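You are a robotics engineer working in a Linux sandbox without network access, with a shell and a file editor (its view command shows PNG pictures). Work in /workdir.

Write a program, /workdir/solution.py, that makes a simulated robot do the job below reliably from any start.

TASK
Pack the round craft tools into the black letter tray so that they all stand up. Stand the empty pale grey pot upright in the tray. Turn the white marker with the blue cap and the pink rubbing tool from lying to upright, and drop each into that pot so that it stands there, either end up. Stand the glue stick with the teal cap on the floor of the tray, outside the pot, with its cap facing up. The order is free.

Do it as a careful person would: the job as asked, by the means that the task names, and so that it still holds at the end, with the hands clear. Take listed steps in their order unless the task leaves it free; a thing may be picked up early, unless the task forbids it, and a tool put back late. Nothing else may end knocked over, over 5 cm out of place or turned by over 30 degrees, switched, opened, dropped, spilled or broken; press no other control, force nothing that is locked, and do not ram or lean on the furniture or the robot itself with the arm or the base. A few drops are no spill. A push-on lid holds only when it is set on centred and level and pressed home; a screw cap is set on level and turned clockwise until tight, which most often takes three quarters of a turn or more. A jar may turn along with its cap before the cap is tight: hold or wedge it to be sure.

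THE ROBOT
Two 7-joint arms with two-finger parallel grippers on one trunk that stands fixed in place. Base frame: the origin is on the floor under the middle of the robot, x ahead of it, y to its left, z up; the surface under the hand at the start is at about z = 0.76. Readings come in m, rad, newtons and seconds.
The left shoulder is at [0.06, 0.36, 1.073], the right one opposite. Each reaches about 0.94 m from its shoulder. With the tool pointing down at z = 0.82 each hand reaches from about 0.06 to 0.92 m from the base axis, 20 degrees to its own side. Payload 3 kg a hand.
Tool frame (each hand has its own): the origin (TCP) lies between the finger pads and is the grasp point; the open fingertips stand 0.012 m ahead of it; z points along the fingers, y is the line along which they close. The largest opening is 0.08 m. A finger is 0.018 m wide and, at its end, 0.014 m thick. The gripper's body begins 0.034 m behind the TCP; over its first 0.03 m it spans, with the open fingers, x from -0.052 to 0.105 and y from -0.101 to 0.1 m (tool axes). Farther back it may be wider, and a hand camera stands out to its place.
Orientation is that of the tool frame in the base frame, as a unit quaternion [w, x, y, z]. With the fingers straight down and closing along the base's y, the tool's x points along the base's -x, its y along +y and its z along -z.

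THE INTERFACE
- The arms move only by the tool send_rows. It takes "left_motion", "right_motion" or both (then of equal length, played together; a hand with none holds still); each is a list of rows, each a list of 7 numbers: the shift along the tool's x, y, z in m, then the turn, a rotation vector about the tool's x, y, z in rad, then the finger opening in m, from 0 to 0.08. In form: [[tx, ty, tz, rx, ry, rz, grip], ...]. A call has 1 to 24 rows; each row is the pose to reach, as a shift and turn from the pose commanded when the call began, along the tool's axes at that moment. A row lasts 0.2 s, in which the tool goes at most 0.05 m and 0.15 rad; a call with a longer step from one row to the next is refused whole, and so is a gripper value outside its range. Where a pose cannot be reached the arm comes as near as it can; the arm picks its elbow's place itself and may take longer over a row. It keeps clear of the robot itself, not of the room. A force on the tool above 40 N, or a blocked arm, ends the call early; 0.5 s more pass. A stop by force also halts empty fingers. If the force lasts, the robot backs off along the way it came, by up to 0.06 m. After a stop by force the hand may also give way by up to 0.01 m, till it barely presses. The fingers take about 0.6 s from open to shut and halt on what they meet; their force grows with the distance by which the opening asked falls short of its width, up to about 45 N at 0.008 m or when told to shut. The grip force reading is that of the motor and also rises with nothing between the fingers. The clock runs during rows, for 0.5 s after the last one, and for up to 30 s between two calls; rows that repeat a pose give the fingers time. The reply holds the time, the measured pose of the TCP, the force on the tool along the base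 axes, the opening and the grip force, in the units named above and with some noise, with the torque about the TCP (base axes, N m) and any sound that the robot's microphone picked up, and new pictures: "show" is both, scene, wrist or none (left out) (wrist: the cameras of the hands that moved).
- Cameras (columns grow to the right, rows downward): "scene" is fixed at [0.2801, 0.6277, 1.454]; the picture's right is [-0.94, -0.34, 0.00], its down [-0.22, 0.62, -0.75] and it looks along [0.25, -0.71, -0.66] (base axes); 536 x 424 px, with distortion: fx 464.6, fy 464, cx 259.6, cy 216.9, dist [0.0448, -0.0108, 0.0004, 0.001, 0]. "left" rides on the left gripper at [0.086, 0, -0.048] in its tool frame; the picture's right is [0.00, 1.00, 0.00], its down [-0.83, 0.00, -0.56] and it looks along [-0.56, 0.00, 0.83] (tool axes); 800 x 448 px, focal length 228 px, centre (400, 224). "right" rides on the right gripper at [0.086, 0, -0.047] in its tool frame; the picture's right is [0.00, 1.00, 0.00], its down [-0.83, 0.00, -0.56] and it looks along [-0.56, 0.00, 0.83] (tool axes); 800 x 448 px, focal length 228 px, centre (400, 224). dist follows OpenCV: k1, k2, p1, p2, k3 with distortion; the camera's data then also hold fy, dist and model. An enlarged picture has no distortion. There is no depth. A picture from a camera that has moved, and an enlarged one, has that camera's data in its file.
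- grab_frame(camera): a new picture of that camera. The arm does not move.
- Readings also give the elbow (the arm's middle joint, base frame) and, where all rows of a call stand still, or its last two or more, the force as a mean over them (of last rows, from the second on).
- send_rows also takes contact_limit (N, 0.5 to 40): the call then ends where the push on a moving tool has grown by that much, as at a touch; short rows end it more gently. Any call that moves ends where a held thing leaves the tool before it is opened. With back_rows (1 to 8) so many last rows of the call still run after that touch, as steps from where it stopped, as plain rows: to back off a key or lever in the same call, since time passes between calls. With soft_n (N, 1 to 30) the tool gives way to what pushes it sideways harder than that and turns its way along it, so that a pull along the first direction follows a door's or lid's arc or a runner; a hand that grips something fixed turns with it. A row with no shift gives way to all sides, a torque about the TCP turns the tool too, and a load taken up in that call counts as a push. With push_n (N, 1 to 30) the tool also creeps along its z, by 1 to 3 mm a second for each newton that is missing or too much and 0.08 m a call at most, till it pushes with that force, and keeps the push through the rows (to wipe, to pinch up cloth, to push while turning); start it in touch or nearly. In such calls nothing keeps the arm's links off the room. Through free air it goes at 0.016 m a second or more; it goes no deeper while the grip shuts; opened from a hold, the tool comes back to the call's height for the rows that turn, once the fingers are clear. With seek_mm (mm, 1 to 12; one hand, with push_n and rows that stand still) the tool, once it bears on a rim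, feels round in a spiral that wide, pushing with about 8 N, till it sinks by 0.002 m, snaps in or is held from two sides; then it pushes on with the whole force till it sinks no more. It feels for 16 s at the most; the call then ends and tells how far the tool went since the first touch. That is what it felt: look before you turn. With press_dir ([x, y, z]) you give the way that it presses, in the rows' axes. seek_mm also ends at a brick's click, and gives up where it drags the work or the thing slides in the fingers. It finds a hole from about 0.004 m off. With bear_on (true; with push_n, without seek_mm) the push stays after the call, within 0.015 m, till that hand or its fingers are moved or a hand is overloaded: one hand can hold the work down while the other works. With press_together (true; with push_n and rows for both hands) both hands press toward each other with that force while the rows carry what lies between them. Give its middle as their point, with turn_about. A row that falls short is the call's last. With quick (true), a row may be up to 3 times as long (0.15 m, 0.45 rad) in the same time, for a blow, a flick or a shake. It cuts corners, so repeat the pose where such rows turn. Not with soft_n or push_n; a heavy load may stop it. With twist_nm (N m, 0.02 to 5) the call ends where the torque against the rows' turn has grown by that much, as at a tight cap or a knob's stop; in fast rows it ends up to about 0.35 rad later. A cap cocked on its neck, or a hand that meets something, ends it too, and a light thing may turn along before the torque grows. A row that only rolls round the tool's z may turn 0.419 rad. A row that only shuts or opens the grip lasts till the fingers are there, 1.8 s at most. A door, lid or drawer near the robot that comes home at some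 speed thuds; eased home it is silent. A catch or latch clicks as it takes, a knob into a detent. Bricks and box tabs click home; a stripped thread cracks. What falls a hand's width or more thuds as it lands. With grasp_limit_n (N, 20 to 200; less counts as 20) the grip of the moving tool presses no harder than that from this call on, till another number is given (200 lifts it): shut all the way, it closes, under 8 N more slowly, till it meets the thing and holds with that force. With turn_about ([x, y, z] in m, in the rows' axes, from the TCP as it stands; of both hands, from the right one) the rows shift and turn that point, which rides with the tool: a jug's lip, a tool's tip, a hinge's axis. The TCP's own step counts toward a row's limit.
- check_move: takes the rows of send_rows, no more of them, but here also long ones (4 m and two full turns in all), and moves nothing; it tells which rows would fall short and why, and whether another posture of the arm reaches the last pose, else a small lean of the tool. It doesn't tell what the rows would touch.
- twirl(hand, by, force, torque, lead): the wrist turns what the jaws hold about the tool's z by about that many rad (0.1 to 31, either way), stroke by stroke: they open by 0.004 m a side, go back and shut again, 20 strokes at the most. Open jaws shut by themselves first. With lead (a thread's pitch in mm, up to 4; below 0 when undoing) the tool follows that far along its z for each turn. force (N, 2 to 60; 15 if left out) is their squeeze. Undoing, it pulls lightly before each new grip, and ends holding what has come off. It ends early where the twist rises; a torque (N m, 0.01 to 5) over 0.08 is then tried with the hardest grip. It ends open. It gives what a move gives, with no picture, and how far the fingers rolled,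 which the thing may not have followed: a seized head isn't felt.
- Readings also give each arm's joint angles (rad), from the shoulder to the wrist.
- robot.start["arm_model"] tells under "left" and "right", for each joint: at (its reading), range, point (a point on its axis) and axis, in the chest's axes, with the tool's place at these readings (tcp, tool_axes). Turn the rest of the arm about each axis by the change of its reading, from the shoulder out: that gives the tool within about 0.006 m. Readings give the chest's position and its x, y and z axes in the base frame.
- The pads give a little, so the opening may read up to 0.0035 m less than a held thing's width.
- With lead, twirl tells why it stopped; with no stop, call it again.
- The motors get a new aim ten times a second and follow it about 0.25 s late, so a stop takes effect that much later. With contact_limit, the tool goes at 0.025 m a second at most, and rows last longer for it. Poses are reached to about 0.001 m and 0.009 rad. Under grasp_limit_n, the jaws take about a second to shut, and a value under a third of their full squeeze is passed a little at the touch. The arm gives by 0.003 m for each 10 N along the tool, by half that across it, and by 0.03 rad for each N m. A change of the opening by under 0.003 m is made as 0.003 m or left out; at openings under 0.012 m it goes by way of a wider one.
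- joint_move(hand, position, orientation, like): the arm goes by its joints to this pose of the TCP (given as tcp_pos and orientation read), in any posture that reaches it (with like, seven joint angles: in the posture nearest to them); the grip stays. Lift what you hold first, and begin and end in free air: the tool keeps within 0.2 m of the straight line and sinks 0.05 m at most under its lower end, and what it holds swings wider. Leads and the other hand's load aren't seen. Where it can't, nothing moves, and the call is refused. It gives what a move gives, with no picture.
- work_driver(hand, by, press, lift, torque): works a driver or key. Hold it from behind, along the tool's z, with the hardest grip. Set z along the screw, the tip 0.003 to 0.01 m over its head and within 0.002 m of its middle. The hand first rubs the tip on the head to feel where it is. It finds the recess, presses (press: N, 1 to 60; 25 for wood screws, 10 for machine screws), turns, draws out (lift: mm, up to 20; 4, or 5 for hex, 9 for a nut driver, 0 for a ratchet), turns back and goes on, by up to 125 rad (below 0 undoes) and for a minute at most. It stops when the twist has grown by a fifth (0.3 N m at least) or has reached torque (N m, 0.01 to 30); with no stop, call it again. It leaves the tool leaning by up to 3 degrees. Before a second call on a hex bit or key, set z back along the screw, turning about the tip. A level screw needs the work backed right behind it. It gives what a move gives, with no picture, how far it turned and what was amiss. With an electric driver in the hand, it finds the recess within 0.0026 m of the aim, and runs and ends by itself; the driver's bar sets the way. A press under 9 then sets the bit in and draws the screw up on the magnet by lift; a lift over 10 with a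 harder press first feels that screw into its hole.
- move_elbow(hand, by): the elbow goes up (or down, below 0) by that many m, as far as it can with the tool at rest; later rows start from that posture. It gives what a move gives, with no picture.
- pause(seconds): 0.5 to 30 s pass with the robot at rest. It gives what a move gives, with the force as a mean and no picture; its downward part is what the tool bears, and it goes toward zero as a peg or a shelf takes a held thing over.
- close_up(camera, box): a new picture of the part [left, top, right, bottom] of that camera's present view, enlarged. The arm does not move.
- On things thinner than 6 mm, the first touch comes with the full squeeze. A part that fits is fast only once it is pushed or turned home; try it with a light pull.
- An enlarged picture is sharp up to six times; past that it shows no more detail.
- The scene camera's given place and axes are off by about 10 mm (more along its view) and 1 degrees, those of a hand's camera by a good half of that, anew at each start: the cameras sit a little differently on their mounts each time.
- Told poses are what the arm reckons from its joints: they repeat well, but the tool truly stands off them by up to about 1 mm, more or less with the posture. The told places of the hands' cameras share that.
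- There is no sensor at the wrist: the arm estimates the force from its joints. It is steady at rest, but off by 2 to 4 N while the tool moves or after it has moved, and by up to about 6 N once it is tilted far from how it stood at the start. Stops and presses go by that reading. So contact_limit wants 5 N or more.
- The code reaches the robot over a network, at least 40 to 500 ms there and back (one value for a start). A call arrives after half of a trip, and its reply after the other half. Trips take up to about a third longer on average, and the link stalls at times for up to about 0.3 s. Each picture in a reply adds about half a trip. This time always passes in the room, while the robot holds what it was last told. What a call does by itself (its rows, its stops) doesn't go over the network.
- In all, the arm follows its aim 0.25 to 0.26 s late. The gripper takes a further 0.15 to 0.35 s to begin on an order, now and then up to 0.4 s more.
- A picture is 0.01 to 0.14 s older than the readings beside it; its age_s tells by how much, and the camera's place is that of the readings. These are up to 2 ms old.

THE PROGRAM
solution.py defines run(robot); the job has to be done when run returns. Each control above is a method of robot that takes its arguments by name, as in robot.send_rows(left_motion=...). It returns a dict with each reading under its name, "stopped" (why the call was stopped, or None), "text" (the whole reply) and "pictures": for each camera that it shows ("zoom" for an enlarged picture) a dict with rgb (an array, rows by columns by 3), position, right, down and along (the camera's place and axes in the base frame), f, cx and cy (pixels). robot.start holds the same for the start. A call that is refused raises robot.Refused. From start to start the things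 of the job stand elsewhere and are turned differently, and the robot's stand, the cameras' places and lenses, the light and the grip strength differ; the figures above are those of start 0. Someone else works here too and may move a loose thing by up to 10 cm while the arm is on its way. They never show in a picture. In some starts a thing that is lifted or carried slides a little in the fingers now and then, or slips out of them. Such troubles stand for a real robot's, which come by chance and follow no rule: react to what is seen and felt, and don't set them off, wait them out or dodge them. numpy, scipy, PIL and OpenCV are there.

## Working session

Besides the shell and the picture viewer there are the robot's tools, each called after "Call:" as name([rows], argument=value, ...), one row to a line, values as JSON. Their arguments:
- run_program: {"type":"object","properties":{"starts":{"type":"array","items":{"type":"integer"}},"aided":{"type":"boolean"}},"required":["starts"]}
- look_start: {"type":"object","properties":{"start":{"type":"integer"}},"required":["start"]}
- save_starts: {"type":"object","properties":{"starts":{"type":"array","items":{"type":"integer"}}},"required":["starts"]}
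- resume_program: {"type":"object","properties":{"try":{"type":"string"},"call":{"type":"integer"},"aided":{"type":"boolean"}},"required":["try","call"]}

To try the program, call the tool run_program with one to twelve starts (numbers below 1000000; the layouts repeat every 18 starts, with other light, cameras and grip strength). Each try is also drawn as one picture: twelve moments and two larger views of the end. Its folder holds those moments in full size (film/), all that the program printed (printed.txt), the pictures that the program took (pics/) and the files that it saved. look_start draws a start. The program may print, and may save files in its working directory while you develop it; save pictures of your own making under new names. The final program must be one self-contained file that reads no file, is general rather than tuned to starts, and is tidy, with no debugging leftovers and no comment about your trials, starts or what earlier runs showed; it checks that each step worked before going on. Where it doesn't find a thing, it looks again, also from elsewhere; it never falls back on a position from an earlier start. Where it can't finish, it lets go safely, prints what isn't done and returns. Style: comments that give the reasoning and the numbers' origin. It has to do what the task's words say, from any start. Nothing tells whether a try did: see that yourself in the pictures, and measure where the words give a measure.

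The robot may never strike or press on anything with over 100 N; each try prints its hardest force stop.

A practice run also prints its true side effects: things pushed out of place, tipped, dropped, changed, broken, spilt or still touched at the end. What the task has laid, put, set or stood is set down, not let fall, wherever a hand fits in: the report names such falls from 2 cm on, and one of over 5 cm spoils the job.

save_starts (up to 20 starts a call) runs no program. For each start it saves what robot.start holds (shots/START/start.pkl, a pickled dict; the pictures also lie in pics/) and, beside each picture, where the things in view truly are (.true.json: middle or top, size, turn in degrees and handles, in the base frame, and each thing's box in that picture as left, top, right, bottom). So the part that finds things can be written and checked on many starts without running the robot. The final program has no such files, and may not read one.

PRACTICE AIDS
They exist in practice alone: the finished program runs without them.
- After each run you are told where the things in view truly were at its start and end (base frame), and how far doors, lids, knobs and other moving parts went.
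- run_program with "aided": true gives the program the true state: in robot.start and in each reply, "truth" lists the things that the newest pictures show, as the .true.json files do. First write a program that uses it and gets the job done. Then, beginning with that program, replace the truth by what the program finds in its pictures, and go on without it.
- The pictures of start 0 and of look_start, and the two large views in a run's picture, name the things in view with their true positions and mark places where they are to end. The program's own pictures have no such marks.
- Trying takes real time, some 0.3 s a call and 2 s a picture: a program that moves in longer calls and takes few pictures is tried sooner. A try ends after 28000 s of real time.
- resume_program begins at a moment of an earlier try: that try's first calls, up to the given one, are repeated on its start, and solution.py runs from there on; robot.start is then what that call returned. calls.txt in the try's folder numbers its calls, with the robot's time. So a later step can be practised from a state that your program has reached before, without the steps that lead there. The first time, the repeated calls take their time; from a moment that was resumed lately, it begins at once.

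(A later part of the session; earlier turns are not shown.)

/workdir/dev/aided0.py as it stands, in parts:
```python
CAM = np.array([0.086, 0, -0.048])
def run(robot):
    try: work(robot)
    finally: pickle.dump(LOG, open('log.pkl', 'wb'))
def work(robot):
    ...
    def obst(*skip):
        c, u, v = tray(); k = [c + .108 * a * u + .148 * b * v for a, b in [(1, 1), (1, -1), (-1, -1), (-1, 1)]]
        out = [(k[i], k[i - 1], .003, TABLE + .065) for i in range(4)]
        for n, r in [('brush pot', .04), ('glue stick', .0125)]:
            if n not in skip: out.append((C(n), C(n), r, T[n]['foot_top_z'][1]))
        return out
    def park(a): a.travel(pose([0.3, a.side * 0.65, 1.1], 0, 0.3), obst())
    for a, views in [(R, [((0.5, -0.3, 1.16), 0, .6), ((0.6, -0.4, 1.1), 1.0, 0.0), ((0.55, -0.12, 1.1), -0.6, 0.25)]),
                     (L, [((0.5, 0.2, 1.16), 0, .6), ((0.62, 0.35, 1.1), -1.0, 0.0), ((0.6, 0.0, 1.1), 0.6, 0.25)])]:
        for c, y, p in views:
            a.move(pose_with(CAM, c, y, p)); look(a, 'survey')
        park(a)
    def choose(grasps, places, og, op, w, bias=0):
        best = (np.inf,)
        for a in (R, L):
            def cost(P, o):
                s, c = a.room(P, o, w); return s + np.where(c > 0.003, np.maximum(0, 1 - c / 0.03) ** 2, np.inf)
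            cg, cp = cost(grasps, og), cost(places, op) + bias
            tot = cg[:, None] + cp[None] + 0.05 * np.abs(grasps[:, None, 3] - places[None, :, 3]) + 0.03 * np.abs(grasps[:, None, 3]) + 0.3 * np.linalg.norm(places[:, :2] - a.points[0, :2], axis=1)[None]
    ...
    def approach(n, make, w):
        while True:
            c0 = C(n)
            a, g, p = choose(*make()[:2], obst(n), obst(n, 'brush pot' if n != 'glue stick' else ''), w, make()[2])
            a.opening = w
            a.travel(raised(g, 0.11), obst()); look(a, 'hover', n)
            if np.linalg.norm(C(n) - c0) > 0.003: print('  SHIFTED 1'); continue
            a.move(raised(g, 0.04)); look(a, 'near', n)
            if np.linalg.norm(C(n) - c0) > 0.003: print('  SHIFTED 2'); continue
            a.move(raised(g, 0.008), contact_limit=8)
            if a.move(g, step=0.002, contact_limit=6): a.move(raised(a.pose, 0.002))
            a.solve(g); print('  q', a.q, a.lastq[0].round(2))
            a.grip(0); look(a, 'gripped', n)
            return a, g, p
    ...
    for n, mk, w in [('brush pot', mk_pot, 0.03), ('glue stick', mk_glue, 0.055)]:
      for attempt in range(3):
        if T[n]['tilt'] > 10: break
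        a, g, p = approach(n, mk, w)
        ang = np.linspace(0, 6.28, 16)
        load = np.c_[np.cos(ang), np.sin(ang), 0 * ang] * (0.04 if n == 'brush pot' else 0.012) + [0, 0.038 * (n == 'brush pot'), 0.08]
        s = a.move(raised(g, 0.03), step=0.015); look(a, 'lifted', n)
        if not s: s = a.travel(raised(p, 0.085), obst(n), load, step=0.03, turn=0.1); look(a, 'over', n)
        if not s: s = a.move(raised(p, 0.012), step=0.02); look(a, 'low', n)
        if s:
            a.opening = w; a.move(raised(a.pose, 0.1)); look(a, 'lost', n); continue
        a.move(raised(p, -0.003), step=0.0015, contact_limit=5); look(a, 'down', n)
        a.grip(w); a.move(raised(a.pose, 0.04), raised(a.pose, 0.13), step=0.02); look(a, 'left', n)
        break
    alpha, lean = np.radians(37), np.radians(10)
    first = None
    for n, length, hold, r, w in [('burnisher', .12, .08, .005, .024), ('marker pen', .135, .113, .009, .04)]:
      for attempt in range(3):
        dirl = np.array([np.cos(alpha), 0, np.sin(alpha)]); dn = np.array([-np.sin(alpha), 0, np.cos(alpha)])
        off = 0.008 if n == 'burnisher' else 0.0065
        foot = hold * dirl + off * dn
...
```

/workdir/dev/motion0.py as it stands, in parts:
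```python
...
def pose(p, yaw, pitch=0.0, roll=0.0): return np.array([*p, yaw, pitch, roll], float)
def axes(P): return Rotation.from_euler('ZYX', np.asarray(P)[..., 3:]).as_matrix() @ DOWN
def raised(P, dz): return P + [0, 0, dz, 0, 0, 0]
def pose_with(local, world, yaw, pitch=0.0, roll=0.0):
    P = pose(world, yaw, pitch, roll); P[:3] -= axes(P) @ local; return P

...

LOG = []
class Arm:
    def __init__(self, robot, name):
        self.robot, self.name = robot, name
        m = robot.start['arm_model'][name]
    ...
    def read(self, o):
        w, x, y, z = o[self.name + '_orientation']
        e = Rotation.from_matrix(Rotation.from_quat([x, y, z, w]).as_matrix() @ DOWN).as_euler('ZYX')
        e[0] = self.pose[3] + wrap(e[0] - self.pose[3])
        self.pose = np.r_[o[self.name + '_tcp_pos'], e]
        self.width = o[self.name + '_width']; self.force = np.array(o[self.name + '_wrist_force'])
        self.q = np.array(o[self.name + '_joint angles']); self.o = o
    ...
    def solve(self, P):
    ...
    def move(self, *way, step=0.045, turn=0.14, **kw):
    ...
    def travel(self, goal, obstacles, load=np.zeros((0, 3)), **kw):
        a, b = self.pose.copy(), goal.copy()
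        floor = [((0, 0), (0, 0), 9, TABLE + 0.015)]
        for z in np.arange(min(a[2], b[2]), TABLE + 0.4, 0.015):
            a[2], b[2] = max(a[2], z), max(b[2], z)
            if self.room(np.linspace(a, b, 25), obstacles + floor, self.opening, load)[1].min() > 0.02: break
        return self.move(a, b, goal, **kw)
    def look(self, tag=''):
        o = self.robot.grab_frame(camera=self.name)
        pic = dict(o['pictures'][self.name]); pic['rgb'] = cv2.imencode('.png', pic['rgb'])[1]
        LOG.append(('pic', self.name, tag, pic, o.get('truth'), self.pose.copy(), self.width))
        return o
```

View /tmp/a.png

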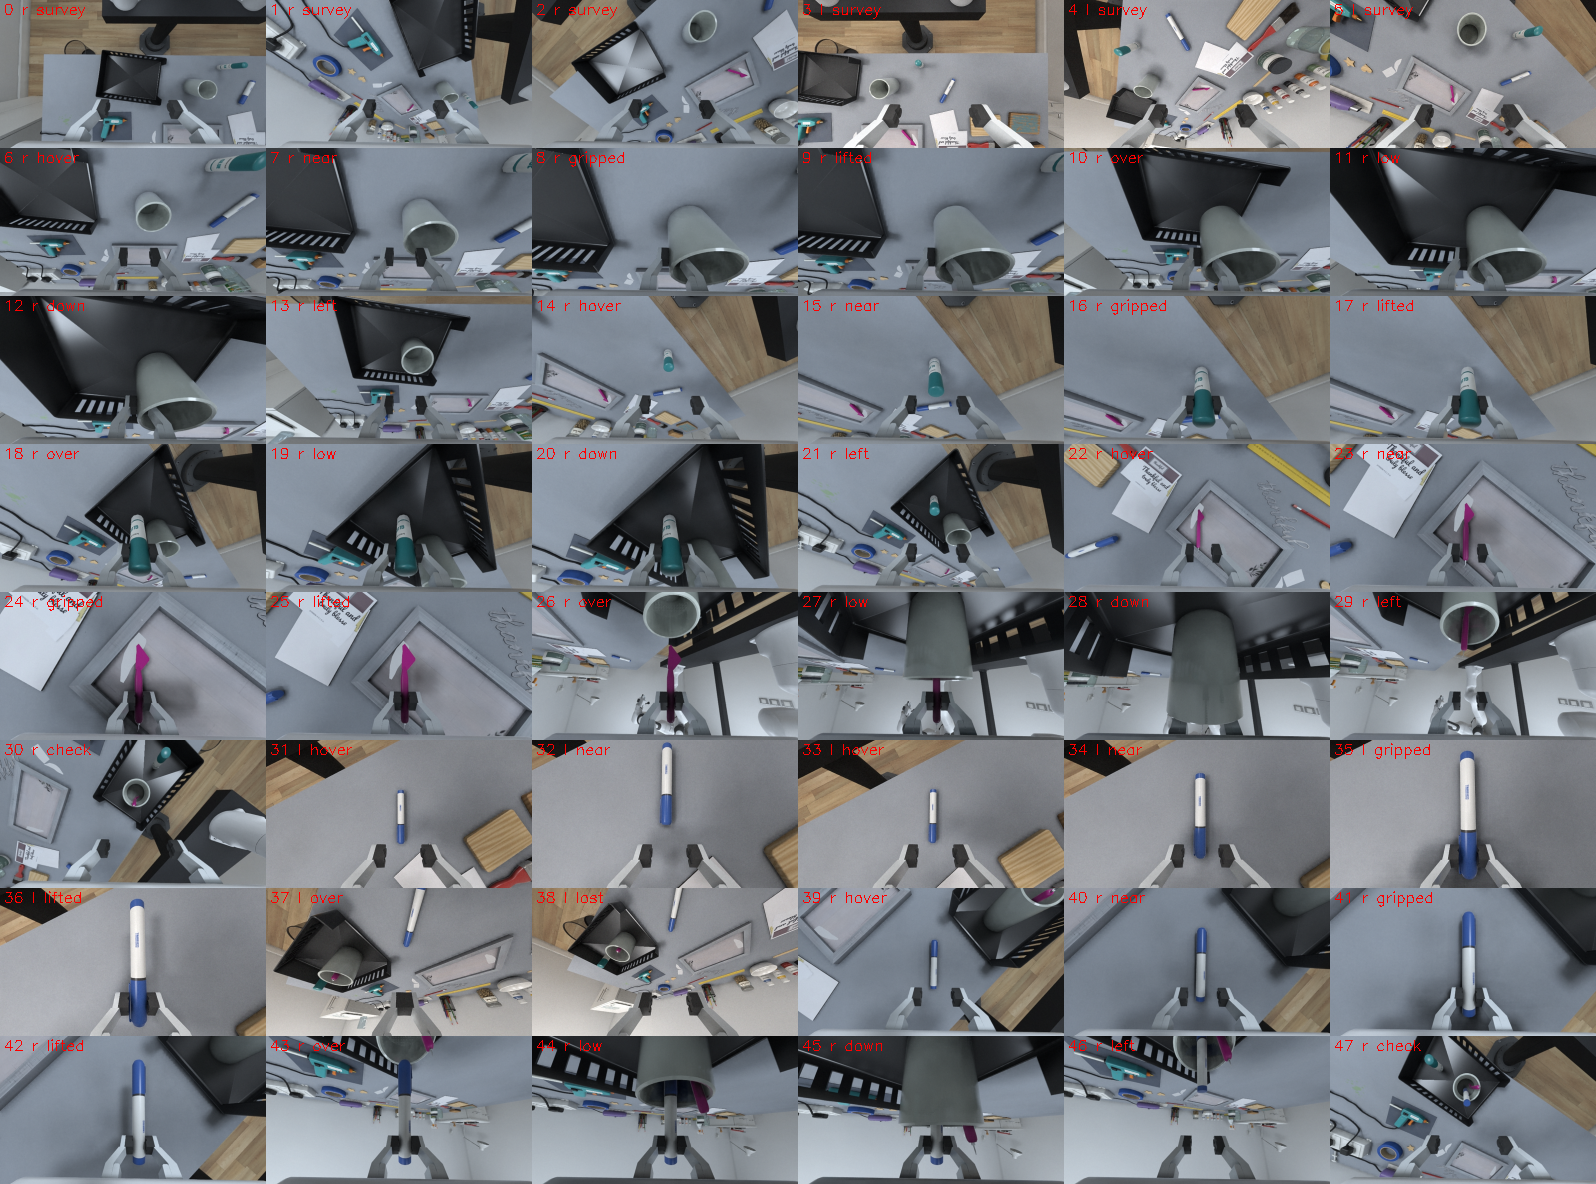

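```bash
cd /workdir && python3 - <<'E'
s=open('dev/motion0.py').read()
s=s.replace("LOG = []\n","""LOG = []
_out = []
def print(*a): _out.append(' '.join(str(x) for x in a))
""")
s=s.replace("    def look(self","""    def swing(self, goal):
        if self.pose[2] < 1.0: self.move(raised(self.pose, 1.005 - self.pose[2]))
        g = goal.copy(); g[2] = max(g[2], 1.0)
        self.solve(g); x, y, z, w = Rotation.from_matrix(axes(g)).as_quat()
        try:
            o = self.robot.joint_move(hand=self.name, position=g[:3].tolist(), orientation=[w, x, y, z], like=self.lastq[0].tolist())
            self.pose[3] = g[3]; self.read(o); print('  swing', o['stopped'], (self.q - self.lastq[0]).round(2))
        except self.robot.Refused as e:
            print('  REFUSED', e); self.move(g)
    def look(self""")
open('dev/motion0.py','w').write(s)
a=open('dev/aided0.py').read()
a=a.replace("finally: pickle.dump(LOG, open('log.pkl', 'wb'))","finally: pickle.dump(LOG, open('log.pkl', 'wb')); open('out.txt','w').write('\\n'.join(_out))")
a=a.replace("def park(a): a.travel(pose([0.3, a.side * 0.65, 1.1], 0, 0.3), obst())","def park(a): a.swing(pose([0.42, a.side * 0.7, 1.1], 0, 0.3))")
a=a.replace("a.move(pose_with(CAM, c, y, p)); look(a, 'survey')","a.swing(pose_with(CAM, c, y, p)); look(a, 'survey')")
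a=a.replace("            a.travel(raised(g, 0.11), obst()); look(a, 'hover', n)","            a.swing(g); look(a, 'high', n); a.move(raised(g, 0.11)); look(a, 'hover', n)")
a=a.replace("; look(a, 'low', n)","").replace("look(a, 'down', n)\n        a.solve","\n        a.solve")
open('dev/aided0.py','w').write(a)
E
cat dev/motion0.py dev/aided0.py > solution.py; python3 -c "import solution"
```

```text
(no output)
```

Call:
run_program(starts=[1,2,3,4,5,6], aided=true)

```text
start 1: the program ran to its end; ended at 163 s after 107 calls; force stops 0; side effects: none; picture: runs/004_start1/film.png
truly, at the start (base frame, m): brush pot middle [0.547, -0.004, 0.807], turned -162.0 degrees; tray top [0.462, -0.496, 0.764], turned -13.0 degrees; marker pen middle [0.456, 0.202, 0.769], turned -38.0 degrees; burnisher middle [0.769, 0.078, 0.772], turned -140.0 degrees; glue stick middle [0.416, 0.067, 0.808], turned 47.0 degrees; letter tray middle [0.462, -0.496, 0.792], turned -13.0 degrees; hot glue gun middle [0.72, -0.405, 0.775], turned -90.0 degrees; loaded glue stick middle [0.685, -0.473, 0.776], slid to 0.0 (shut 0.0, open 0.05); glue gun trigger middle [0.72, -0.408, 0.775], slid to -0.0 (shut 0.0, open 0.012); silicone glue mat middle [0.725, -0.42, 0.761], turned -88.0 degrees
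truly, at the end (base frame, m): brush pot middle [0.473, -0.448, 0.811], turned -147.0 degrees; tray top [0.462, -0.496, 0.764], turned -13.0 degrees; marker pen middle [0.492, -0.437, 0.836], turned 31.0 degrees; burnisher middle [0.46, -0.426, 0.826], turned 114.0 degrees; glue stick middle [0.445, -0.568, 0.812], turned 47.0 degrees; letter tray middle [0.462, -0.496, 0.792], turned -13.0 degrees; glue gun switch middle [0.685, -0.44, 0.792], slid to 0.0 (shut 0.0, open 0.008); loaded glue stick middle [0.685, -0.473, 0.776], slid to 0.0 (shut 0.0, open 0.05); hot glue gun middle [0.72, -0.405, 0.775], turned -90.0 degrees; glue gun trigger middle [0.72, -0.408, 0.775], slid to -0.0 (shut 0.0, open 0.012); silicone glue mat middle [0.725, -0.42, 0.761], turned -88.0 degrees; small leaf transfer middle [0.782, -0.194, 0.76], its own corners [[0.746, -0.188, 0.76], [0.769, -0.205, 0.76], [0.796, -0.204, 0.76], [0.818, -0.186, 0.76]], 100% lying open; wooden star middle [0.887, -0.365, 0.762], turned -98.0 degrees; old wood plaque middle [0.7, 0.665, 0.766], turned -94.0 degrees; wooden heart middle [0.872, -0.301, 0.762], turned -70.0 degrees; large leaf transfer middle [0.836, -0.215, 0.76], its own corners [[0.819, -0.19, 0.76], [0.804, -0.215, 0.76], [0.851, -0.242, 0.76], [0.871, -0.216, 0.76]], 100% lying open
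truly, parts that move: loaded glue stick slides from 0 (shut) to 50 (open) mm: 0 at the start, 0 to 0 on the way, 0 at the end; glue gun trigger slides from 0 (shut) to 12 (open) mm: -0 at the start, -0 to -0 on the way, -0 at the end; glue gun switch slides from 0 (shut) to 8 (open) mm: 0 at the start, 0 to 0 on the way, 0 at the end

start 2: the program ran to its end; ended at 190 s after 127 calls; force stops 0; side effects: glue stick tipped; picture: runs/004_start2/film.png
truly, at the start (base frame, m): brush pot middle [0.526, -0.001, 0.807], turned -177.0 degrees; tray top [0.491, -0.283, 0.764], turned 2.0 degrees; marker pen middle [0.532, 0.335, 0.769], turned 162.0 degrees; burnisher middle [0.769, 0.078, 0.772], turned -140.0 degrees; glue stick middle [0.565, 0.14, 0.808], turned -40.0 degrees; letter tray middle [0.491, -0.283, 0.792], turned 2.0 degrees; white backing board middle [0.733, 0.268, 0.761], turned -77.0 degrees; spent backing paper middle [0.762, 0.234, 0.763], its own corners [[0.734, 0.248, 0.763], [0.732, 0.222, 0.763], [0.79, 0.225, 0.763], [0.792, 0.241, 0.763]], 100% lying open; bare wood plaque middle [0.71, 0.47, 0.766], turned -87.0 degrees; printout middle [0.801, 0.304, 0.763], its own corners [[0.741, 0.379, 0.763], [0.744, 0.227, 0.763], [0.86, 0.229, 0.763], [0.857, 0.381, 0.761]], 100% lying open; small leaf transfer middle [0.782, -0.194, 0.76], its own corners [[0.746, -0.188, 0.76], [0.769, -0.205, 0.76], [0.796, -0.204, 0.76], [0.818, -0.186, 0.76]], 100% lying open
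truly, at the end (base frame, m): brush pot middle [0.491, -0.234, 0.811], turned -173.0 degrees; tray top [0.491, -0.283, 0.764], turned 2.0 degrees; marker pen middle [0.511, -0.244, 0.836], turned 150.0 degrees; burnisher middle [0.479, -0.253, 0.827], turned -137.0 degrees; glue stick middle [0.512, -0.046, 0.773], turned 11.0 degrees; letter tray middle [0.491, -0.283, 0.792], turned 2.0 degrees; glue gun switch middle [0.685, -0.44, 0.792], slid to 0.0 (shut 0.0, open 0.008); hot glue gun middle [0.72, -0.405, 0.775], turned -90.0 degrees; glue gun trigger middle [0.72, -0.408, 0.775], slid to -0.0 (shut 0.0, open 0.012); loaded glue stick middle [0.685, -0.473, 0.776], slid to 0.0 (shut 0.0, open 0.05); silicone glue mat middle [0.725, -0.42, 0.761], turned -88.0 degrees; small leaf transfer middle [0.782, -0.194, 0.76], its own corners [[0.746, -0.188, 0.76], [0.769, -0.205, 0.76], [0.796, -0.204, 0.76], [0.818, -0.186, 0.76]], 100% lying open; large leaf transfer middle [0.836, -0.215, 0.76], its own corners [[0.819, -0.19, 0.76], [0.804, -0.215, 0.76], [0.851, -0.242, 0.76], [0.871, -0.216, 0.76]], 100% lying open; wooden heart middle [0.872, -0.301, 0.762], turned -70.0 degrees; wooden star middle [0.887, -0.365, 0.762], turned -98.0 degrees; framed sign middle [0.8, 0.0, 0.767], turned -90.0 degrees
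truly, parts that move: glue gun switch slides from 0 (shut) to 8 (open) mm: 0 at the start, 0 to 0 on the way, 0 at the end; glue gun trigger slides from 0 (shut) to 12 (open) mm: -0 at the start, -0 to -0 on the way, -0 at the end; loaded glue stick slides from 0 (shut) to 50 (open) mm: 0 at the start, 0 to 0 on the way, 0 at the end

start 3: the program ran to its end; ended at 149 s after 109 calls; force stops 0; side effects: none; picture: runs/004_start3/film.png
truly, at the start (base frame, m): brush pot middle [0.465, 0.043, 0.807], turned 100.0 degrees; tray top [0.445, -0.373, 0.764], turned -165.0 degrees; marker pen middle [0.431, 0.364, 0.769], turned 50.0 degrees; burnisher middle [0.769, 0.078, 0.772], turned -140.0 degrees; glue stick middle [0.381, 0.12, 0.808], turned 152.0 degrees; letter tray middle [0.445, -0.373, 0.792], turned -165.0 degrees; white backing board middle [0.733, 0.268, 0.761], turned -77.0 degrees; small leaf transfer middle [0.782, -0.194, 0.76], its own corners [[0.746, -0.189, 0.76], [0.769, -0.205, 0.76], [0.796, -0.204, 0.76], [0.818, -0.186, 0.76]], 100% lying open; spent backing paper middle [0.762, 0.234, 0.763], its own corners [[0.734, 0.248, 0.763], [0.732, 0.222, 0.763], [0.79, 0.224, 0.763], [0.792, 0.24, 0.763]], 100% lying open; glue gun switch middle [0.685, -0.44, 0.792], slid to 0.0 (shut 0.0, open 0.008); glue gun trigger middle [0.72, -0.408, 0.775], slid to -0.0 (shut 0.0, open 0.012); hot glue gun middle [0.72, -0.405, 0.775], turned -90.0 degrees; olive sprig transfer middle [0.79, 0.113, 0.767], its own corners [[0.79, 0.126, 0.767], [0.754, 0.097, 0.767], [0.823, 0.111, 0.767], [0.828, 0.13, 0.767]], 100% lying open; printout middle [0.801, 0.304, 0.763], its own corners [[0.741, 0.379, 0.763], [0.744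, 0.227, 0.763], [0.86, 0.229, 0.763], [0.857, 0.381, 0.761]], 100% lying open; large leaf transfer middle [0.836, -0.215, 0.76], its own corners [[0.819, -0.19, 0.76], [0.804, -0.215, 0.76], [0.851, -0.242, 0.76], [0.87, -0.217, 0.76]], 100% lying open; silicone glue mat middle [0.725, -0.42, 0.761], turned -88.0 degrees
truly, at the end (base frame, m): brush pot middle [0.431, -0.325, 0.811], turned 100.0 degrees; tray top [0.445, -0.373, 0.764], turned -165.0 degrees; marker pen middle [0.449, -0.337, 0.836], turned -33.0 degrees; burnisher middle [0.417, -0.311, 0.828], turned 120.0 degrees; glue stick middle [0.467, -0.446, 0.812], turned 152.0 degrees; letter tray middle [0.445, -0.373, 0.792], turned -165.0 degrees; glue gun switch middle [0.685, -0.44, 0.792], slid to 0.0 (shut 0.0, open 0.008); hot glue gun middle [0.72, -0.405, 0.775], turned -90.0 degrees; loaded glue stick middle [0.685, -0.473, 0.776], slid to 0.0 (shut 0.0, open 0.05); glue gun trigger middle [0.72, -0.408, 0.775], slid to -0.0 (shut 0.0, open 0.012); silicone glue mat middle [0.725, -0.42, 0.761], turned -88.0 degrees; small leaf transfer middle [0.782, -0.194, 0.76], its own corners [[0.746, -0.189, 0.76], [0.769, -0.205, 0.76], [0.796, -0.204, 0.76], [0.818, -0.186, 0.76]], 100% lying open
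truly, parts that move: glue gun switch slides from 0 (shut) to 8 (open) mm: 0 at the start, 0 to 0 on the way, 0 at the end; glue gun trigger slides from 0 (shut) to 12 (open) mm: -0 at the start, -0 to -0 on the way, -0 at the end; loaded glue stick slides from 0 (shut) to 50 (open) mm: 0 at the start, 0 to 0 on the way, 0 at the end

start 4: the program ran to its end; ended at 124 s after 95 calls; force stops 0; side effects: glue stick tipped; picture: runs/004_start4/film.png
truly, at the start (base frame, m): brush pot middle [0.536, 0.164, 0.807], turned 91.0 degrees; tray top [0.496, -0.41, 0.764], turned 17.0 degrees; marker pen middle [0.575, 0.277, 0.769], turned 132.0 degrees; burnisher middle [0.819, 0.028, 0.772], turned -140.0 degrees; glue stick middle [0.498, -0.045, 0.808], turned -81.0 degrees; letter tray middle [0.496, -0.41, 0.792], turned 17.0 degrees; small leaf transfer middle [0.832, -0.244, 0.76], its own corners [[0.796, -0.239, 0.76], [0.819, -0.255, 0.76], [0.846, -0.254, 0.76], [0.868, -0.236, 0.76]], 100% lying open
truly, at the end (base frame, m): brush pot middle [0.481, -0.365, 0.811], turned 90.0 degrees; tray top [0.496, -0.41, 0.764], turned 17.0 degrees; marker pen middle [0.503, -0.37, 0.836], turned 169.0 degrees; burnisher middle [0.472, -0.39, 0.826], turned -107.0 degrees; glue stick middle [0.498, -0.195, 0.773], turned 13.0 degrees; letter tray middle [0.496, -0.41, 0.792], turned 17.0 degrees; glue gun switch middle [0.735, -0.49, 0.792], slid to 0.0 (shut 0.0, open 0.008); hot glue gun middle [0.77, -0.455, 0.775], turned -90.0 degrees; loaded glue stick middle [0.735, -0.523, 0.776], slid to 0.0 (shut 0.0, open 0.05); glue gun trigger middle [0.77, -0.458, 0.775], slid to -0.0 (shut 0.0, open 0.012); silicone glue mat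 middle [0.775, -0.47, 0.761], turned -88.0 degrees; small leaf transfer middle [0.832, -0.244, 0.76], its own corners [[0.796, -0.239, 0.76], [0.819, -0.255, 0.76], [0.846, -0.254, 0.76], [0.868, -0.236, 0.76]], 100% lying open
truly, parts that move: glue gun switch slides from 0 (shut) to 8 (open) mm: 0 at the start, 0 to 0 on the way, 0 at the end; glue gun trigger slides from 0 (shut) to 12 (open) mm: -0 at the start, -0 to -0 on the way, -0 at the end; loaded glue stick slides from 0 (shut) to 50 (open) mm: 0 at the start, 0 to 0 on the way, 0 at the end

start 5: the program ran to its end; ended at 151 s after 101 calls; force stops 0; side effects: none; picture: runs/004_start5/film.png
truly, at the start (base frame, m): brush pot middle [0.589, 0.035, 0.807], turned -164.0 degrees; tray top [0.456, -0.209, 0.764], turned 92.0 degrees; marker pen middle [0.392, 0.038, 0.769], turned -113.0 degrees; burnisher middle [0.769, 0.078, 0.772], turned -140.0 degrees; glue stick middle [0.505, 0.017, 0.808], turned -97.0 degrees; letter tray middle [0.456, -0.209, 0.792], turned 92.0 degrees; glue gun switch middle [0.685, -0.44, 0.792], slid to 0.0 (shut 0.0, open 0.008); glue gun trigger middle [0.72, -0.408, 0.775], slid to -0.0 (shut 0.0, open 0.012); hot glue gun middle [0.72, -0.405, 0.775], turned -90.0 degrees; small leaf transfer middle [0.782, -0.194, 0.76], its own corners [[0.746, -0.189, 0.76], [0.769, -0.205, 0.76], [0.796, -0.204, 0.76], [0.818, -0.186, 0.76]], 100% lying open; silicone glue mat middle [0.725, -0.42, 0.761], turned -88.0 degrees; loaded glue stick middle [0.685, -0.473, 0.776], slid to 0.0 (shut 0.0, open 0.05); large leaf transfer middle [0.836, -0.215, 0.76], its own corners [[0.819, -0.19, 0.76], [0.804, -0.215, 0.76], [0.851, -0.242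, 0.76], [0.87, -0.217, 0.76]], 100% lying open; white backing board middle [0.733, 0.268, 0.761], turned -77.0 degrees; spent backing paper middle [0.762, 0.234, 0.763], its own corners [[0.734, 0.248, 0.763], [0.732, 0.222, 0.763], [0.79, 0.224, 0.763], [0.792, 0.24, 0.763]], 100% lying open; wooden heart middle [0.872, -0.301, 0.762], turned -70.0 degrees
truly, at the end (base frame, m): brush pot middle [0.506, -0.208, 0.811], turned -164.0 degrees; tray top [0.456, -0.209, 0.764], turned 92.0 degrees; marker pen middle [0.491, -0.193, 0.836], turned -39.0 degrees; burnisher middle [0.524, -0.217, 0.828], turned -51.0 degrees; glue stick middle [0.381, -0.212, 0.812], turned -97.0 degrees; letter tray middle [0.456, -0.209, 0.792], turned 92.0 degrees; small leaf transfer middle [0.782, -0.194, 0.76], its own corners [[0.746, -0.189, 0.76], [0.769, -0.205, 0.76], [0.796, -0.204, 0.76], [0.818, -0.186, 0.76]], 100% lying open; glue gun switch middle [0.685, -0.44, 0.792], slid to 0.0 (shut 0.0, open 0.008); glue gun trigger middle [0.72, -0.408, 0.775], slid to -0.0 (shut 0.0, open 0.012); hot glue gun middle [0.72, -0.405, 0.775], turned -90.0 degrees; old wood plaque middle [0.7, 0.665, 0.766], turned -94.0 degrees; silicone glue mat middle [0.725, -0.42, 0.761], turned -88.0 degrees; framed sign middle [0.8, 0.0, 0.767], turned -90.0 degrees
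truly, parts that move: glue gun switch slides from 0 (shut) to 8 (open) mm: 0 at the start, 0 to 0 on the way, 0 at the end; glue gun trigger slides from 0 (shut) to 12 (open) mm: -0 at the start, -0 to -0 on the way, -0 at the end; loaded glue stick slides from 0 (shut) to 50 (open) mm: 0 at the start, 0 to 0 on the way, 0 at the end

start 6: the program ran to its end; ended at 150 s after 116 calls; force stops 0; side effects: none; picture: runs/004_start6/film.png
truly, at the start (base frame, m): brush pot middle [0.485, 0.033, 0.807], turned -106.0 degrees; tray top [0.415, -0.327, 0.764], turned 149.0 degrees; marker pen middle [0.432, 0.294, 0.769], turned -64.0 degrees; burnisher middle [0.719, 0.128, 0.772], turned -140.0 degrees; glue stick middle [0.307, 0.055, 0.808], turned -90.0 degrees; white backing board middle [0.683, 0.318, 0.761], turned -77.0 degrees; spent backing paper middle [0.712, 0.284, 0.763], its own corners [[0.684, 0.298, 0.763], [0.682, 0.272, 0.763], [0.74, 0.274, 0.763], [0.742, 0.29, 0.763]], 100% lying open; printout middle [0.751, 0.354, 0.763], its own corners [[0.691, 0.429, 0.763], [0.694, 0.277, 0.763], [0.81, 0.279, 0.763], [0.807, 0.431, 0.761]], 100% lying open; olive sprig transfer middle [0.74, 0.163, 0.767], its own corners [[0.74, 0.176, 0.767], [0.704, 0.147, 0.767], [0.774, 0.161, 0.767], [0.778, 0.18, 0.767]], 100% lying open; glue gun switch middle [0.635, -0.39, 0.792], slid to 0.0 (shut 0.0, open 0.008); glue gun trigger middle [0.67, -0.358, 0.775], slid to -0.0 (shut 0.0, open 0.012); hot glue gun middle [0.67, -0.355, 0.775], turned -90.0 degrees; bare wood plaque middle [0.66, 0.52, 0.766], turned -87.0 degrees; small leaf transfer middle [0.732, -0.144, 0.76], its own corners [[0.696, -0.139, 0.76], [0.719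, -0.155, 0.76], [0.746, -0.154, 0.76], [0.768, -0.136, 0.76]], 100% lying open; lid middle [0.86, 0.45, 0.839], turned -100.0 degrees; silicone glue mat middle [0.675, -0.37, 0.761], turned -88.0 degrees
truly, at the end (base frame, m): brush pot middle [0.441, -0.286, 0.811], turned -106.0 degrees; tray top [0.415, -0.327, 0.764], turned 149.0 degrees; marker pen middle [0.445, -0.307, 0.836], turned -76.0 degrees; burnisher middle [0.435, -0.26, 0.826], turned 112.0 degrees; glue stick middle [0.377, -0.391, 0.812], turned -89.0 degrees; letter tray middle [0.415, -0.327, 0.792], turned 149.0 degrees; glue gun switch middle [0.635, -0.39, 0.792], slid to 0.0 (shut 0.0, open 0.008); loaded glue stick middle [0.635, -0.423, 0.776], slid to 0.0 (shut 0.0, open 0.05); hot glue gun middle [0.67, -0.355, 0.775], turned -90.0 degrees; glue gun trigger middle [0.67, -0.358, 0.775], slid to -0.0 (shut 0.0, open 0.012); silicone glue mat middle [0.675, -0.37, 0.761], turned -88.0 degrees; small leaf transfer middle [0.732, -0.144, 0.76], its own corners [[0.696, -0.139, 0.76], [0.719, -0.155, 0.76], [0.746, -0.154, 0.76], [0.768, -0.136, 0.76]], 100% lying open; large leaf transfer middle [0.786, -0.165, 0.76], its own corners [[0.769, -0.14, 0.76], [0.754, -0.165, 0.76], [0.801, -0.192, 0.76], [0.82, -0.167, 0.76]], 100% lying open
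truly, parts that move: glue gun switch slides from 0 (shut) to 8 (open) mm: 0 at the start, 0 to 0 on the way, 0 at the end; glue gun trigger slides from 0 (shut) to 12 (open) mm: -0 at the start, -0 to -0 on the way, -0 at the end; loaded glue stick slides from 0 (shut) to 50 (open) mm: 0 at the start, 0 to 0 on the way, 0 at the end
```

```bash
cd /workdir; for d in $(ls -d runs/* | tail -6); do echo == $d; grep -E "SHIFT|MOVED|left the|REFUSED|SHORT|^lost" $d/out.txt | cut -c1-200 | sed 's/; the commanded pose is now the measured one//'; done
```

```text
== runs/004_start1
  SHIFTED 2
== runs/004_start2
  stopped: stopped in row 4 (right hand): the held thing left the tool [ 0.5443 -0.0376  0.9302  0.5283  0.0068 -0.0023] [-1.5 -1.  -2. ]
lost 46.9 brush pot [0.567, -0.075, 0.807] -173.0 0 [0.76, 0.855] local [-0.0029 -0.0428  0.2236] w 0.03 F [-0.9  0.1 -2.2] True
  stopped: stopped in row 15 (right hand): the held thing left the tool [ 0.5198 -0.1698  0.9755  0.7885 -0.0008  0.0018] [-0.5 -0.6 -0.4]
lost 98.3 glue stick [0.512, -0.046, 0.773] 11.0 90 [0.759, 0.786] local [-0.0809  0.0943  0.3032] w 0.0547 F [ 0.   0.  -1.3] True
  stopped: stopped in row 5 (left hand): the held thing left the tool [ 0.5665  0.2467  0.8776 -0.3341  0.4704  0.0109] [ 1.3 -1.7  0.3]
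lost 155.7 marker pen [0.558, 0.297, 0.769] 154.0 18 [0.758, 0.781] local [-0.0723  0.0424  0.1973] w 0.04 F [ 0.8  0.3 -1.8] True
  SHORT [-0.01   0.007 -0.006  0.004 -0.257 -0.001] ip_force: 0.0
== runs/004_start3
  SHIFTED 2
  SHORT [-0.017  0.01  -0.01  -0.001 -0.434 -0.006] ght_grip_force: 0.1
== runs/004_start4
  stopped: stopped in row 8 (right hand): the held thing left the tool [ 0.5032 -0.15    0.9592 -0.5201 -0.0028  0.0049] [ 1.3 -0.1 -0.2]
lost 64.4 glue stick [0.498, -0.195, 0.773] 13.0 90 [0.757, 0.789] local [-0.0165 -0.043   0.2863] w 0.0545 F [ 0.4 -0.2 -0.7] True
  SHORT [ 0.022  0.041 -0.039  0.    -0.783  0.002] ce: 0.0
  SHORT [-0.001  0.002 -0.012  0.     0.     0.   ] 545
  SHORT [-0.032  0.01  -0.017 -0.001 -0.756  0.005] ip_force: 0.0
== runs/004_start5
  SHORT [-0.011  0.005 -0.011  0.002 -0.214 -0.002] 8
== runs/004_start6
  stopped: stopped in row 3 (left hand): the held thing left the tool [ 0.4511  0.253   0.8155 -1.1179  0.6438  0.0007] [-1.4  0.3 -1.3]
lost 123.6 marker pen [0.433, 0.292, 0.769] -64.0 18 [0.758, 0.781] local [-0.0532  0.0005  0.1432] w 0.04 F [ 0.5 -0.6 -0.6] True
  SHORT [-0.005  0.016 -0.008 -0.003 -0.326 -0.001] 
```

```bash
cd /workdir
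cat > dev/data.py <<'E'
import pickle,cv2,numpy as np,glob
def load(d):
    out=[]
    for e in pickle.load(open(d+'/log.pkl','rb')):
        if e[0]=='pic':
            p=dict(e[3]); p['rgb']=cv2.imdecode(p['rgb'],1)
            out.append(dict(arm=e[1],tag=e[2],pic=p,truth={t['name']:t for t in (e[4] or [])},pose=e[5],width=e[6]))
    return out
RUNS=['runs/003_start0']+sorted(glob.glob('runs/004_*'))
E
cat > /tmp/cal.py <<'E'
import sys; sys.path.insert(0,'dev')
from data import *
from motion0 import *
import builtins; print=builtins.print
from scipy.optimize import least_squares
np.set_printoptions(suppress=True,linewidth=200,precision=2)
def cam(p,m):
    A=np.column_stack([p['right'],p['down'],p['along']])
    return p['position']+A@m[:3], A@Rotation.from_rotvec(m[3:6]).as_matrix(), p['f']*(1+m[6]), np.array([p['cx'],p['cy']])-0.5
def project(c,P):
    d=(P-c[0])@c[1]; return (c[3]+c[2]*d[...,:2]/np.maximum(d[...,2:],1e-4)).astype(np.float32)
def ground(c,uv,z):
    d=np.c_[(uv-c[3])/c[2],np.ones(len(uv))]@c[1].T; return c[0]+d*((z-c[0][2])/d[:,2])[:,None]
S=0.0015
X,Y=np.meshgrid(np.arange(0.38,1.1,S),np.arange(-0.7,0.7,S),indexing='ij'); G=np.stack([X,Y,X*0+0.762],-1)
def matches(pics,m,rad):
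    cs=[cam(p,m) for p in pics]; O=[];V=[]
    for p,c in zip(pics,cs):
        uv=project(c,G); g=cv2.cvtColor(p['rgb'],cv2.COLOR_RGB2GRAY)
        O.append(cv2.GaussianBlur(cv2.remap(g,uv,None,cv2.INTER_LINEAR).astype(np.float32),(0,0),1.0))
        ok=np.ones(g.shape,np.uint8); ok[int(224+0.33*p['f']):,int(400-1.2*p['f']):int(400+1.2*p['f'])]=0; ok[400:]=0
        V.append(cv2.erode(cv2.remap(ok,uv,None,cv2.INTER_NEAREST),np.ones((45,45)),borderValue=0,borderType=cv2.BORDER_CONSTANT))
    out=[]; h=10
    for i,j in [(0,1),(1,2),(2,0)]:
        pts=cv2.goodFeaturesToTrack(O[i],150,0.004,10,mask=V[i]&V[j],blockSize=7)
        A=[];B=[]
        for x,y in pts.reshape(-1,2).astype(int):
            r=cv2.matchTemplate(O[j][y-h-rad:y+h+rad+1,x-h-rad:x+h+rad+1],O[i][y-h:y+h+1,x-h:x+h+1],cv2.TM_CCOEFF_NORMED)
            v,u=np.unravel_index(r.argmax(),r.shape)
            if r[v,u]<0.88 or not(0<u<2*rad and 0<v<2*rad): continue
            sub=lambda a:0.5*(a[0]-a[2])/(a[0]-2*a[1]+a[2])
            A.append(G[y,x]); B.append(G[y,x]+S*np.array([v-rad+sub(r[v-1:v+2,u]),u-rad+sub(r[v,u-1:u+2]),0]))
        if A: out.append((i,j,project(cs[i],np.array(A)),project(cs[j],np.array(B))))
    return out
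def calib(pics,free_f=False):
    m=np.zeros(7)
    for rad,scales in [(12,(4,2,1)),(5,(1,))]:
        M=matches(pics,m,rad)
        def res(m,sc):
            cs=[cam(p,m) for p in pics]; r=[]
            for i,j,a,b in M:
                A=ground(cs[i],a,0.763); e=(A-ground(cs[j],b,0.763))[:,:2]
                par=((ground(cs[i],a,0.764)-ground(cs[j],b,0.764))[:,:2]-e)/0.001; n=np.linalg.norm(par,axis=1); par/=n[:,None]
                r.append(np.c_[(par[:,0]*e[:,1]-par[:,1]*e[:,0])/0.0005,(par*e).sum(1)/np.hypot(0.0005,0.005*n)])
            r=np.vstack(r); q=(r**2).sum(1,keepdims=True)/sc**2+1e-12
            return np.r_[(r*np.sqrt(np.log1p(q)/q)).ravel(),m[:3]/0.006,m[3:6]/0.012,m[6]/(0.05 if free_f else 1e-5)]
        for sc in scales: m=least_squares(res,m,args=(sc,),x_scale=0.005).x
    r=res(m,1)[:-7].reshape(-1,2)
    return m,[len(x[2]) for x in M],np.median(np.abs(r[:,0]))*0.5
if __name__=='__main__':
    CAL={}
    for d in RUNS:
        D=load(d)
        for arm in ['right','left']:
            pics=[e['pic'] for e in D if e['arm']==arm and e['tag']=='survey']
            m2,_,_=calib(pics,True); t=time.time(); m,n,e=calib(pics); CAL[d,arm]=m
            print(d[-7:],arm[0],pics[0]['f'],m[:6]*1000,n,round(e,2),'free',m2*1000,round(time.time()-t,1))
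    pickle.dump(CAL,open('/tmp/CAL.pkl','wb'))
E
python3 /tmp/cal.py
```

```text
_start0 r 227.5 [ -4.23  -4.82  -8.75   5.72 -12.72  -4.8 ] [26, 5, 20] 0.81 free [ -4.63  -3.77   0.96   9.68 -17.28  -5.41 -33.92] 0.6
_start0 l 227.5 [-2.73  0.52  9.44  0.91 -3.23  2.08] [26, 17, 12] 0.62 free [-1.95 -1.45  8.93 -0.78 -5.97  0.2   4.76] 0.4
_start1 r 227.5 [-3.83 -3.4  -6.55 -2.87 13.83 -5.42] [8, 5, 12] 0.24 free [ -2.58  -1.79  -5.21  -0.07  10.2   -6.27 -13.98] 0.4
_start1 l 227.5 [-4.07 -1.73 -7.62  1.54  2.79 -6.57] [9, 15, 4] 0.66 free [ -4.24  -1.29  -3.03   3.18   3.6   -4.57 -17.96] 0.3
_start2 r 227.5 [ 2.71  1.07 -1.31 10.91 -3.23 -3.34] [24, 34, 9] 0.71 free [ 1.56  0.22 -4.63  8.34  0.24 -5.64 16.55] 0.4
_start2 l 227.5 [  0.15  -4.27  -1.27  -3.42 -11.95   6.71] [6, 21, 19] 0.54 free [ -0.37  -3.43   1.82  -1.22 -10.58   7.39  -8.01] 0.3
_start3 r 227.5 [  3.43  -0.27   1.56 -17.01   1.85   5.8 ] [14, 12, 19] 0.43 free [  3.74  -0.02   2.2  -16.83   0.02   5.21  -3.75] 0.3
_start3 l 227.5 [ 0.23 -0.41  8.97 -3.8  -3.45  6.06] [32, 17, 5] 0.63 free [  1.4   -6.6   -0.43 -19.44  -8.44   6.78  31.43] 0.4
_start4 r 227.5 [-2.02 -0.46  6.75 -9.54  9.99  2.55] [26, 37, 13] 0.75 free [ -2.79   2.06  14.6   -1.3   10.87  -1.2  -23.88] 0.4
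_start4 l 227.5 [  0.98  -0.42  -3.42  -0.23  -6.97 -15.78] [11, 22, 11] 0.49 free [ -1.29  -3.24  -5.36  -7.21  -2.57 -13.97   4.71] 0.3
_start5 r 227.5 [-1.03 -4.42  2.43  2.94  6.29  7.41] [14, 2, 4] 0.55 free [-3.18 -3.49 -1.91  4.03 11.37  4.22 15.7 ] 0.3
_start5 l 227.5 [ 0.51 -4.32  4.54  0.99 -1.08  5.35] [7, 15, 9] 0.43 free [ 1.72 -3.04  2.84  5.36 -2.57 10.4   5.81] 0.3
_start6 r 227.5 [ -1.1   -3.6   -0.5   -4.79   7.92 -10.78] [26, 17, 19] 0.63 free [ -1.65  -1.51   3.84  -1.13   8.79 -10.6  -12.47] 0.5
_start6 l 227.5 [  1.04  -5.45 -14.92  -0.27  -4.17  11.52] [48, 42, 12] 0.65 free [  0.6   -5.07 -11.36   1.28  -3.77   9.58  -9.96] 0.6
```

```bash
cd /workdir && cat > /tmp/v.py <<'E'
import sys; sys.path.insert(0,'/tmp')
from cal import *
CAL=pickle.load(open('/tmp/CAL.pkl','rb'))
rows=[]
for d,arm in [(RUNS[0],'right'),(RUNS[5],'right')]:
    D=load(d); pics=[e['pic'] for e in D if e['arm']==arm and e['tag']=='survey']; m=CAL[d,arm]
    cs=[cam(p,m) for p in pics]
    O=[cv2.remap(p['rgb'][:,:,::-1].copy(),project(c,G),None,cv2.INTER_LINEAR) for p,c in zip(pics,cs)]
    for i,j,a,b in matches(pics,m,8):
        for A,B in zip(ground(cs[i],a,.762),ground(cs[j],b,.762)):
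            f=lambda P:(int((P[1]+0.7)/S),int((P[0]-0.38)/S))
            cv2.line(O[i],f(A),f(A+(B-A)*15),(0,0,255),1); cv2.circle(O[i],f(A),2,(0,255,0),-1)
    rows.append(np.vstack(O))
cv2.imwrite('/tmp/a.png',cv2.resize(np.hstack(rows),None,fx=0.75,fy=0.75,interpolation=cv2.INTER_AREA))
E
python3 /tmp/v.py
```

```text
(no output)
```

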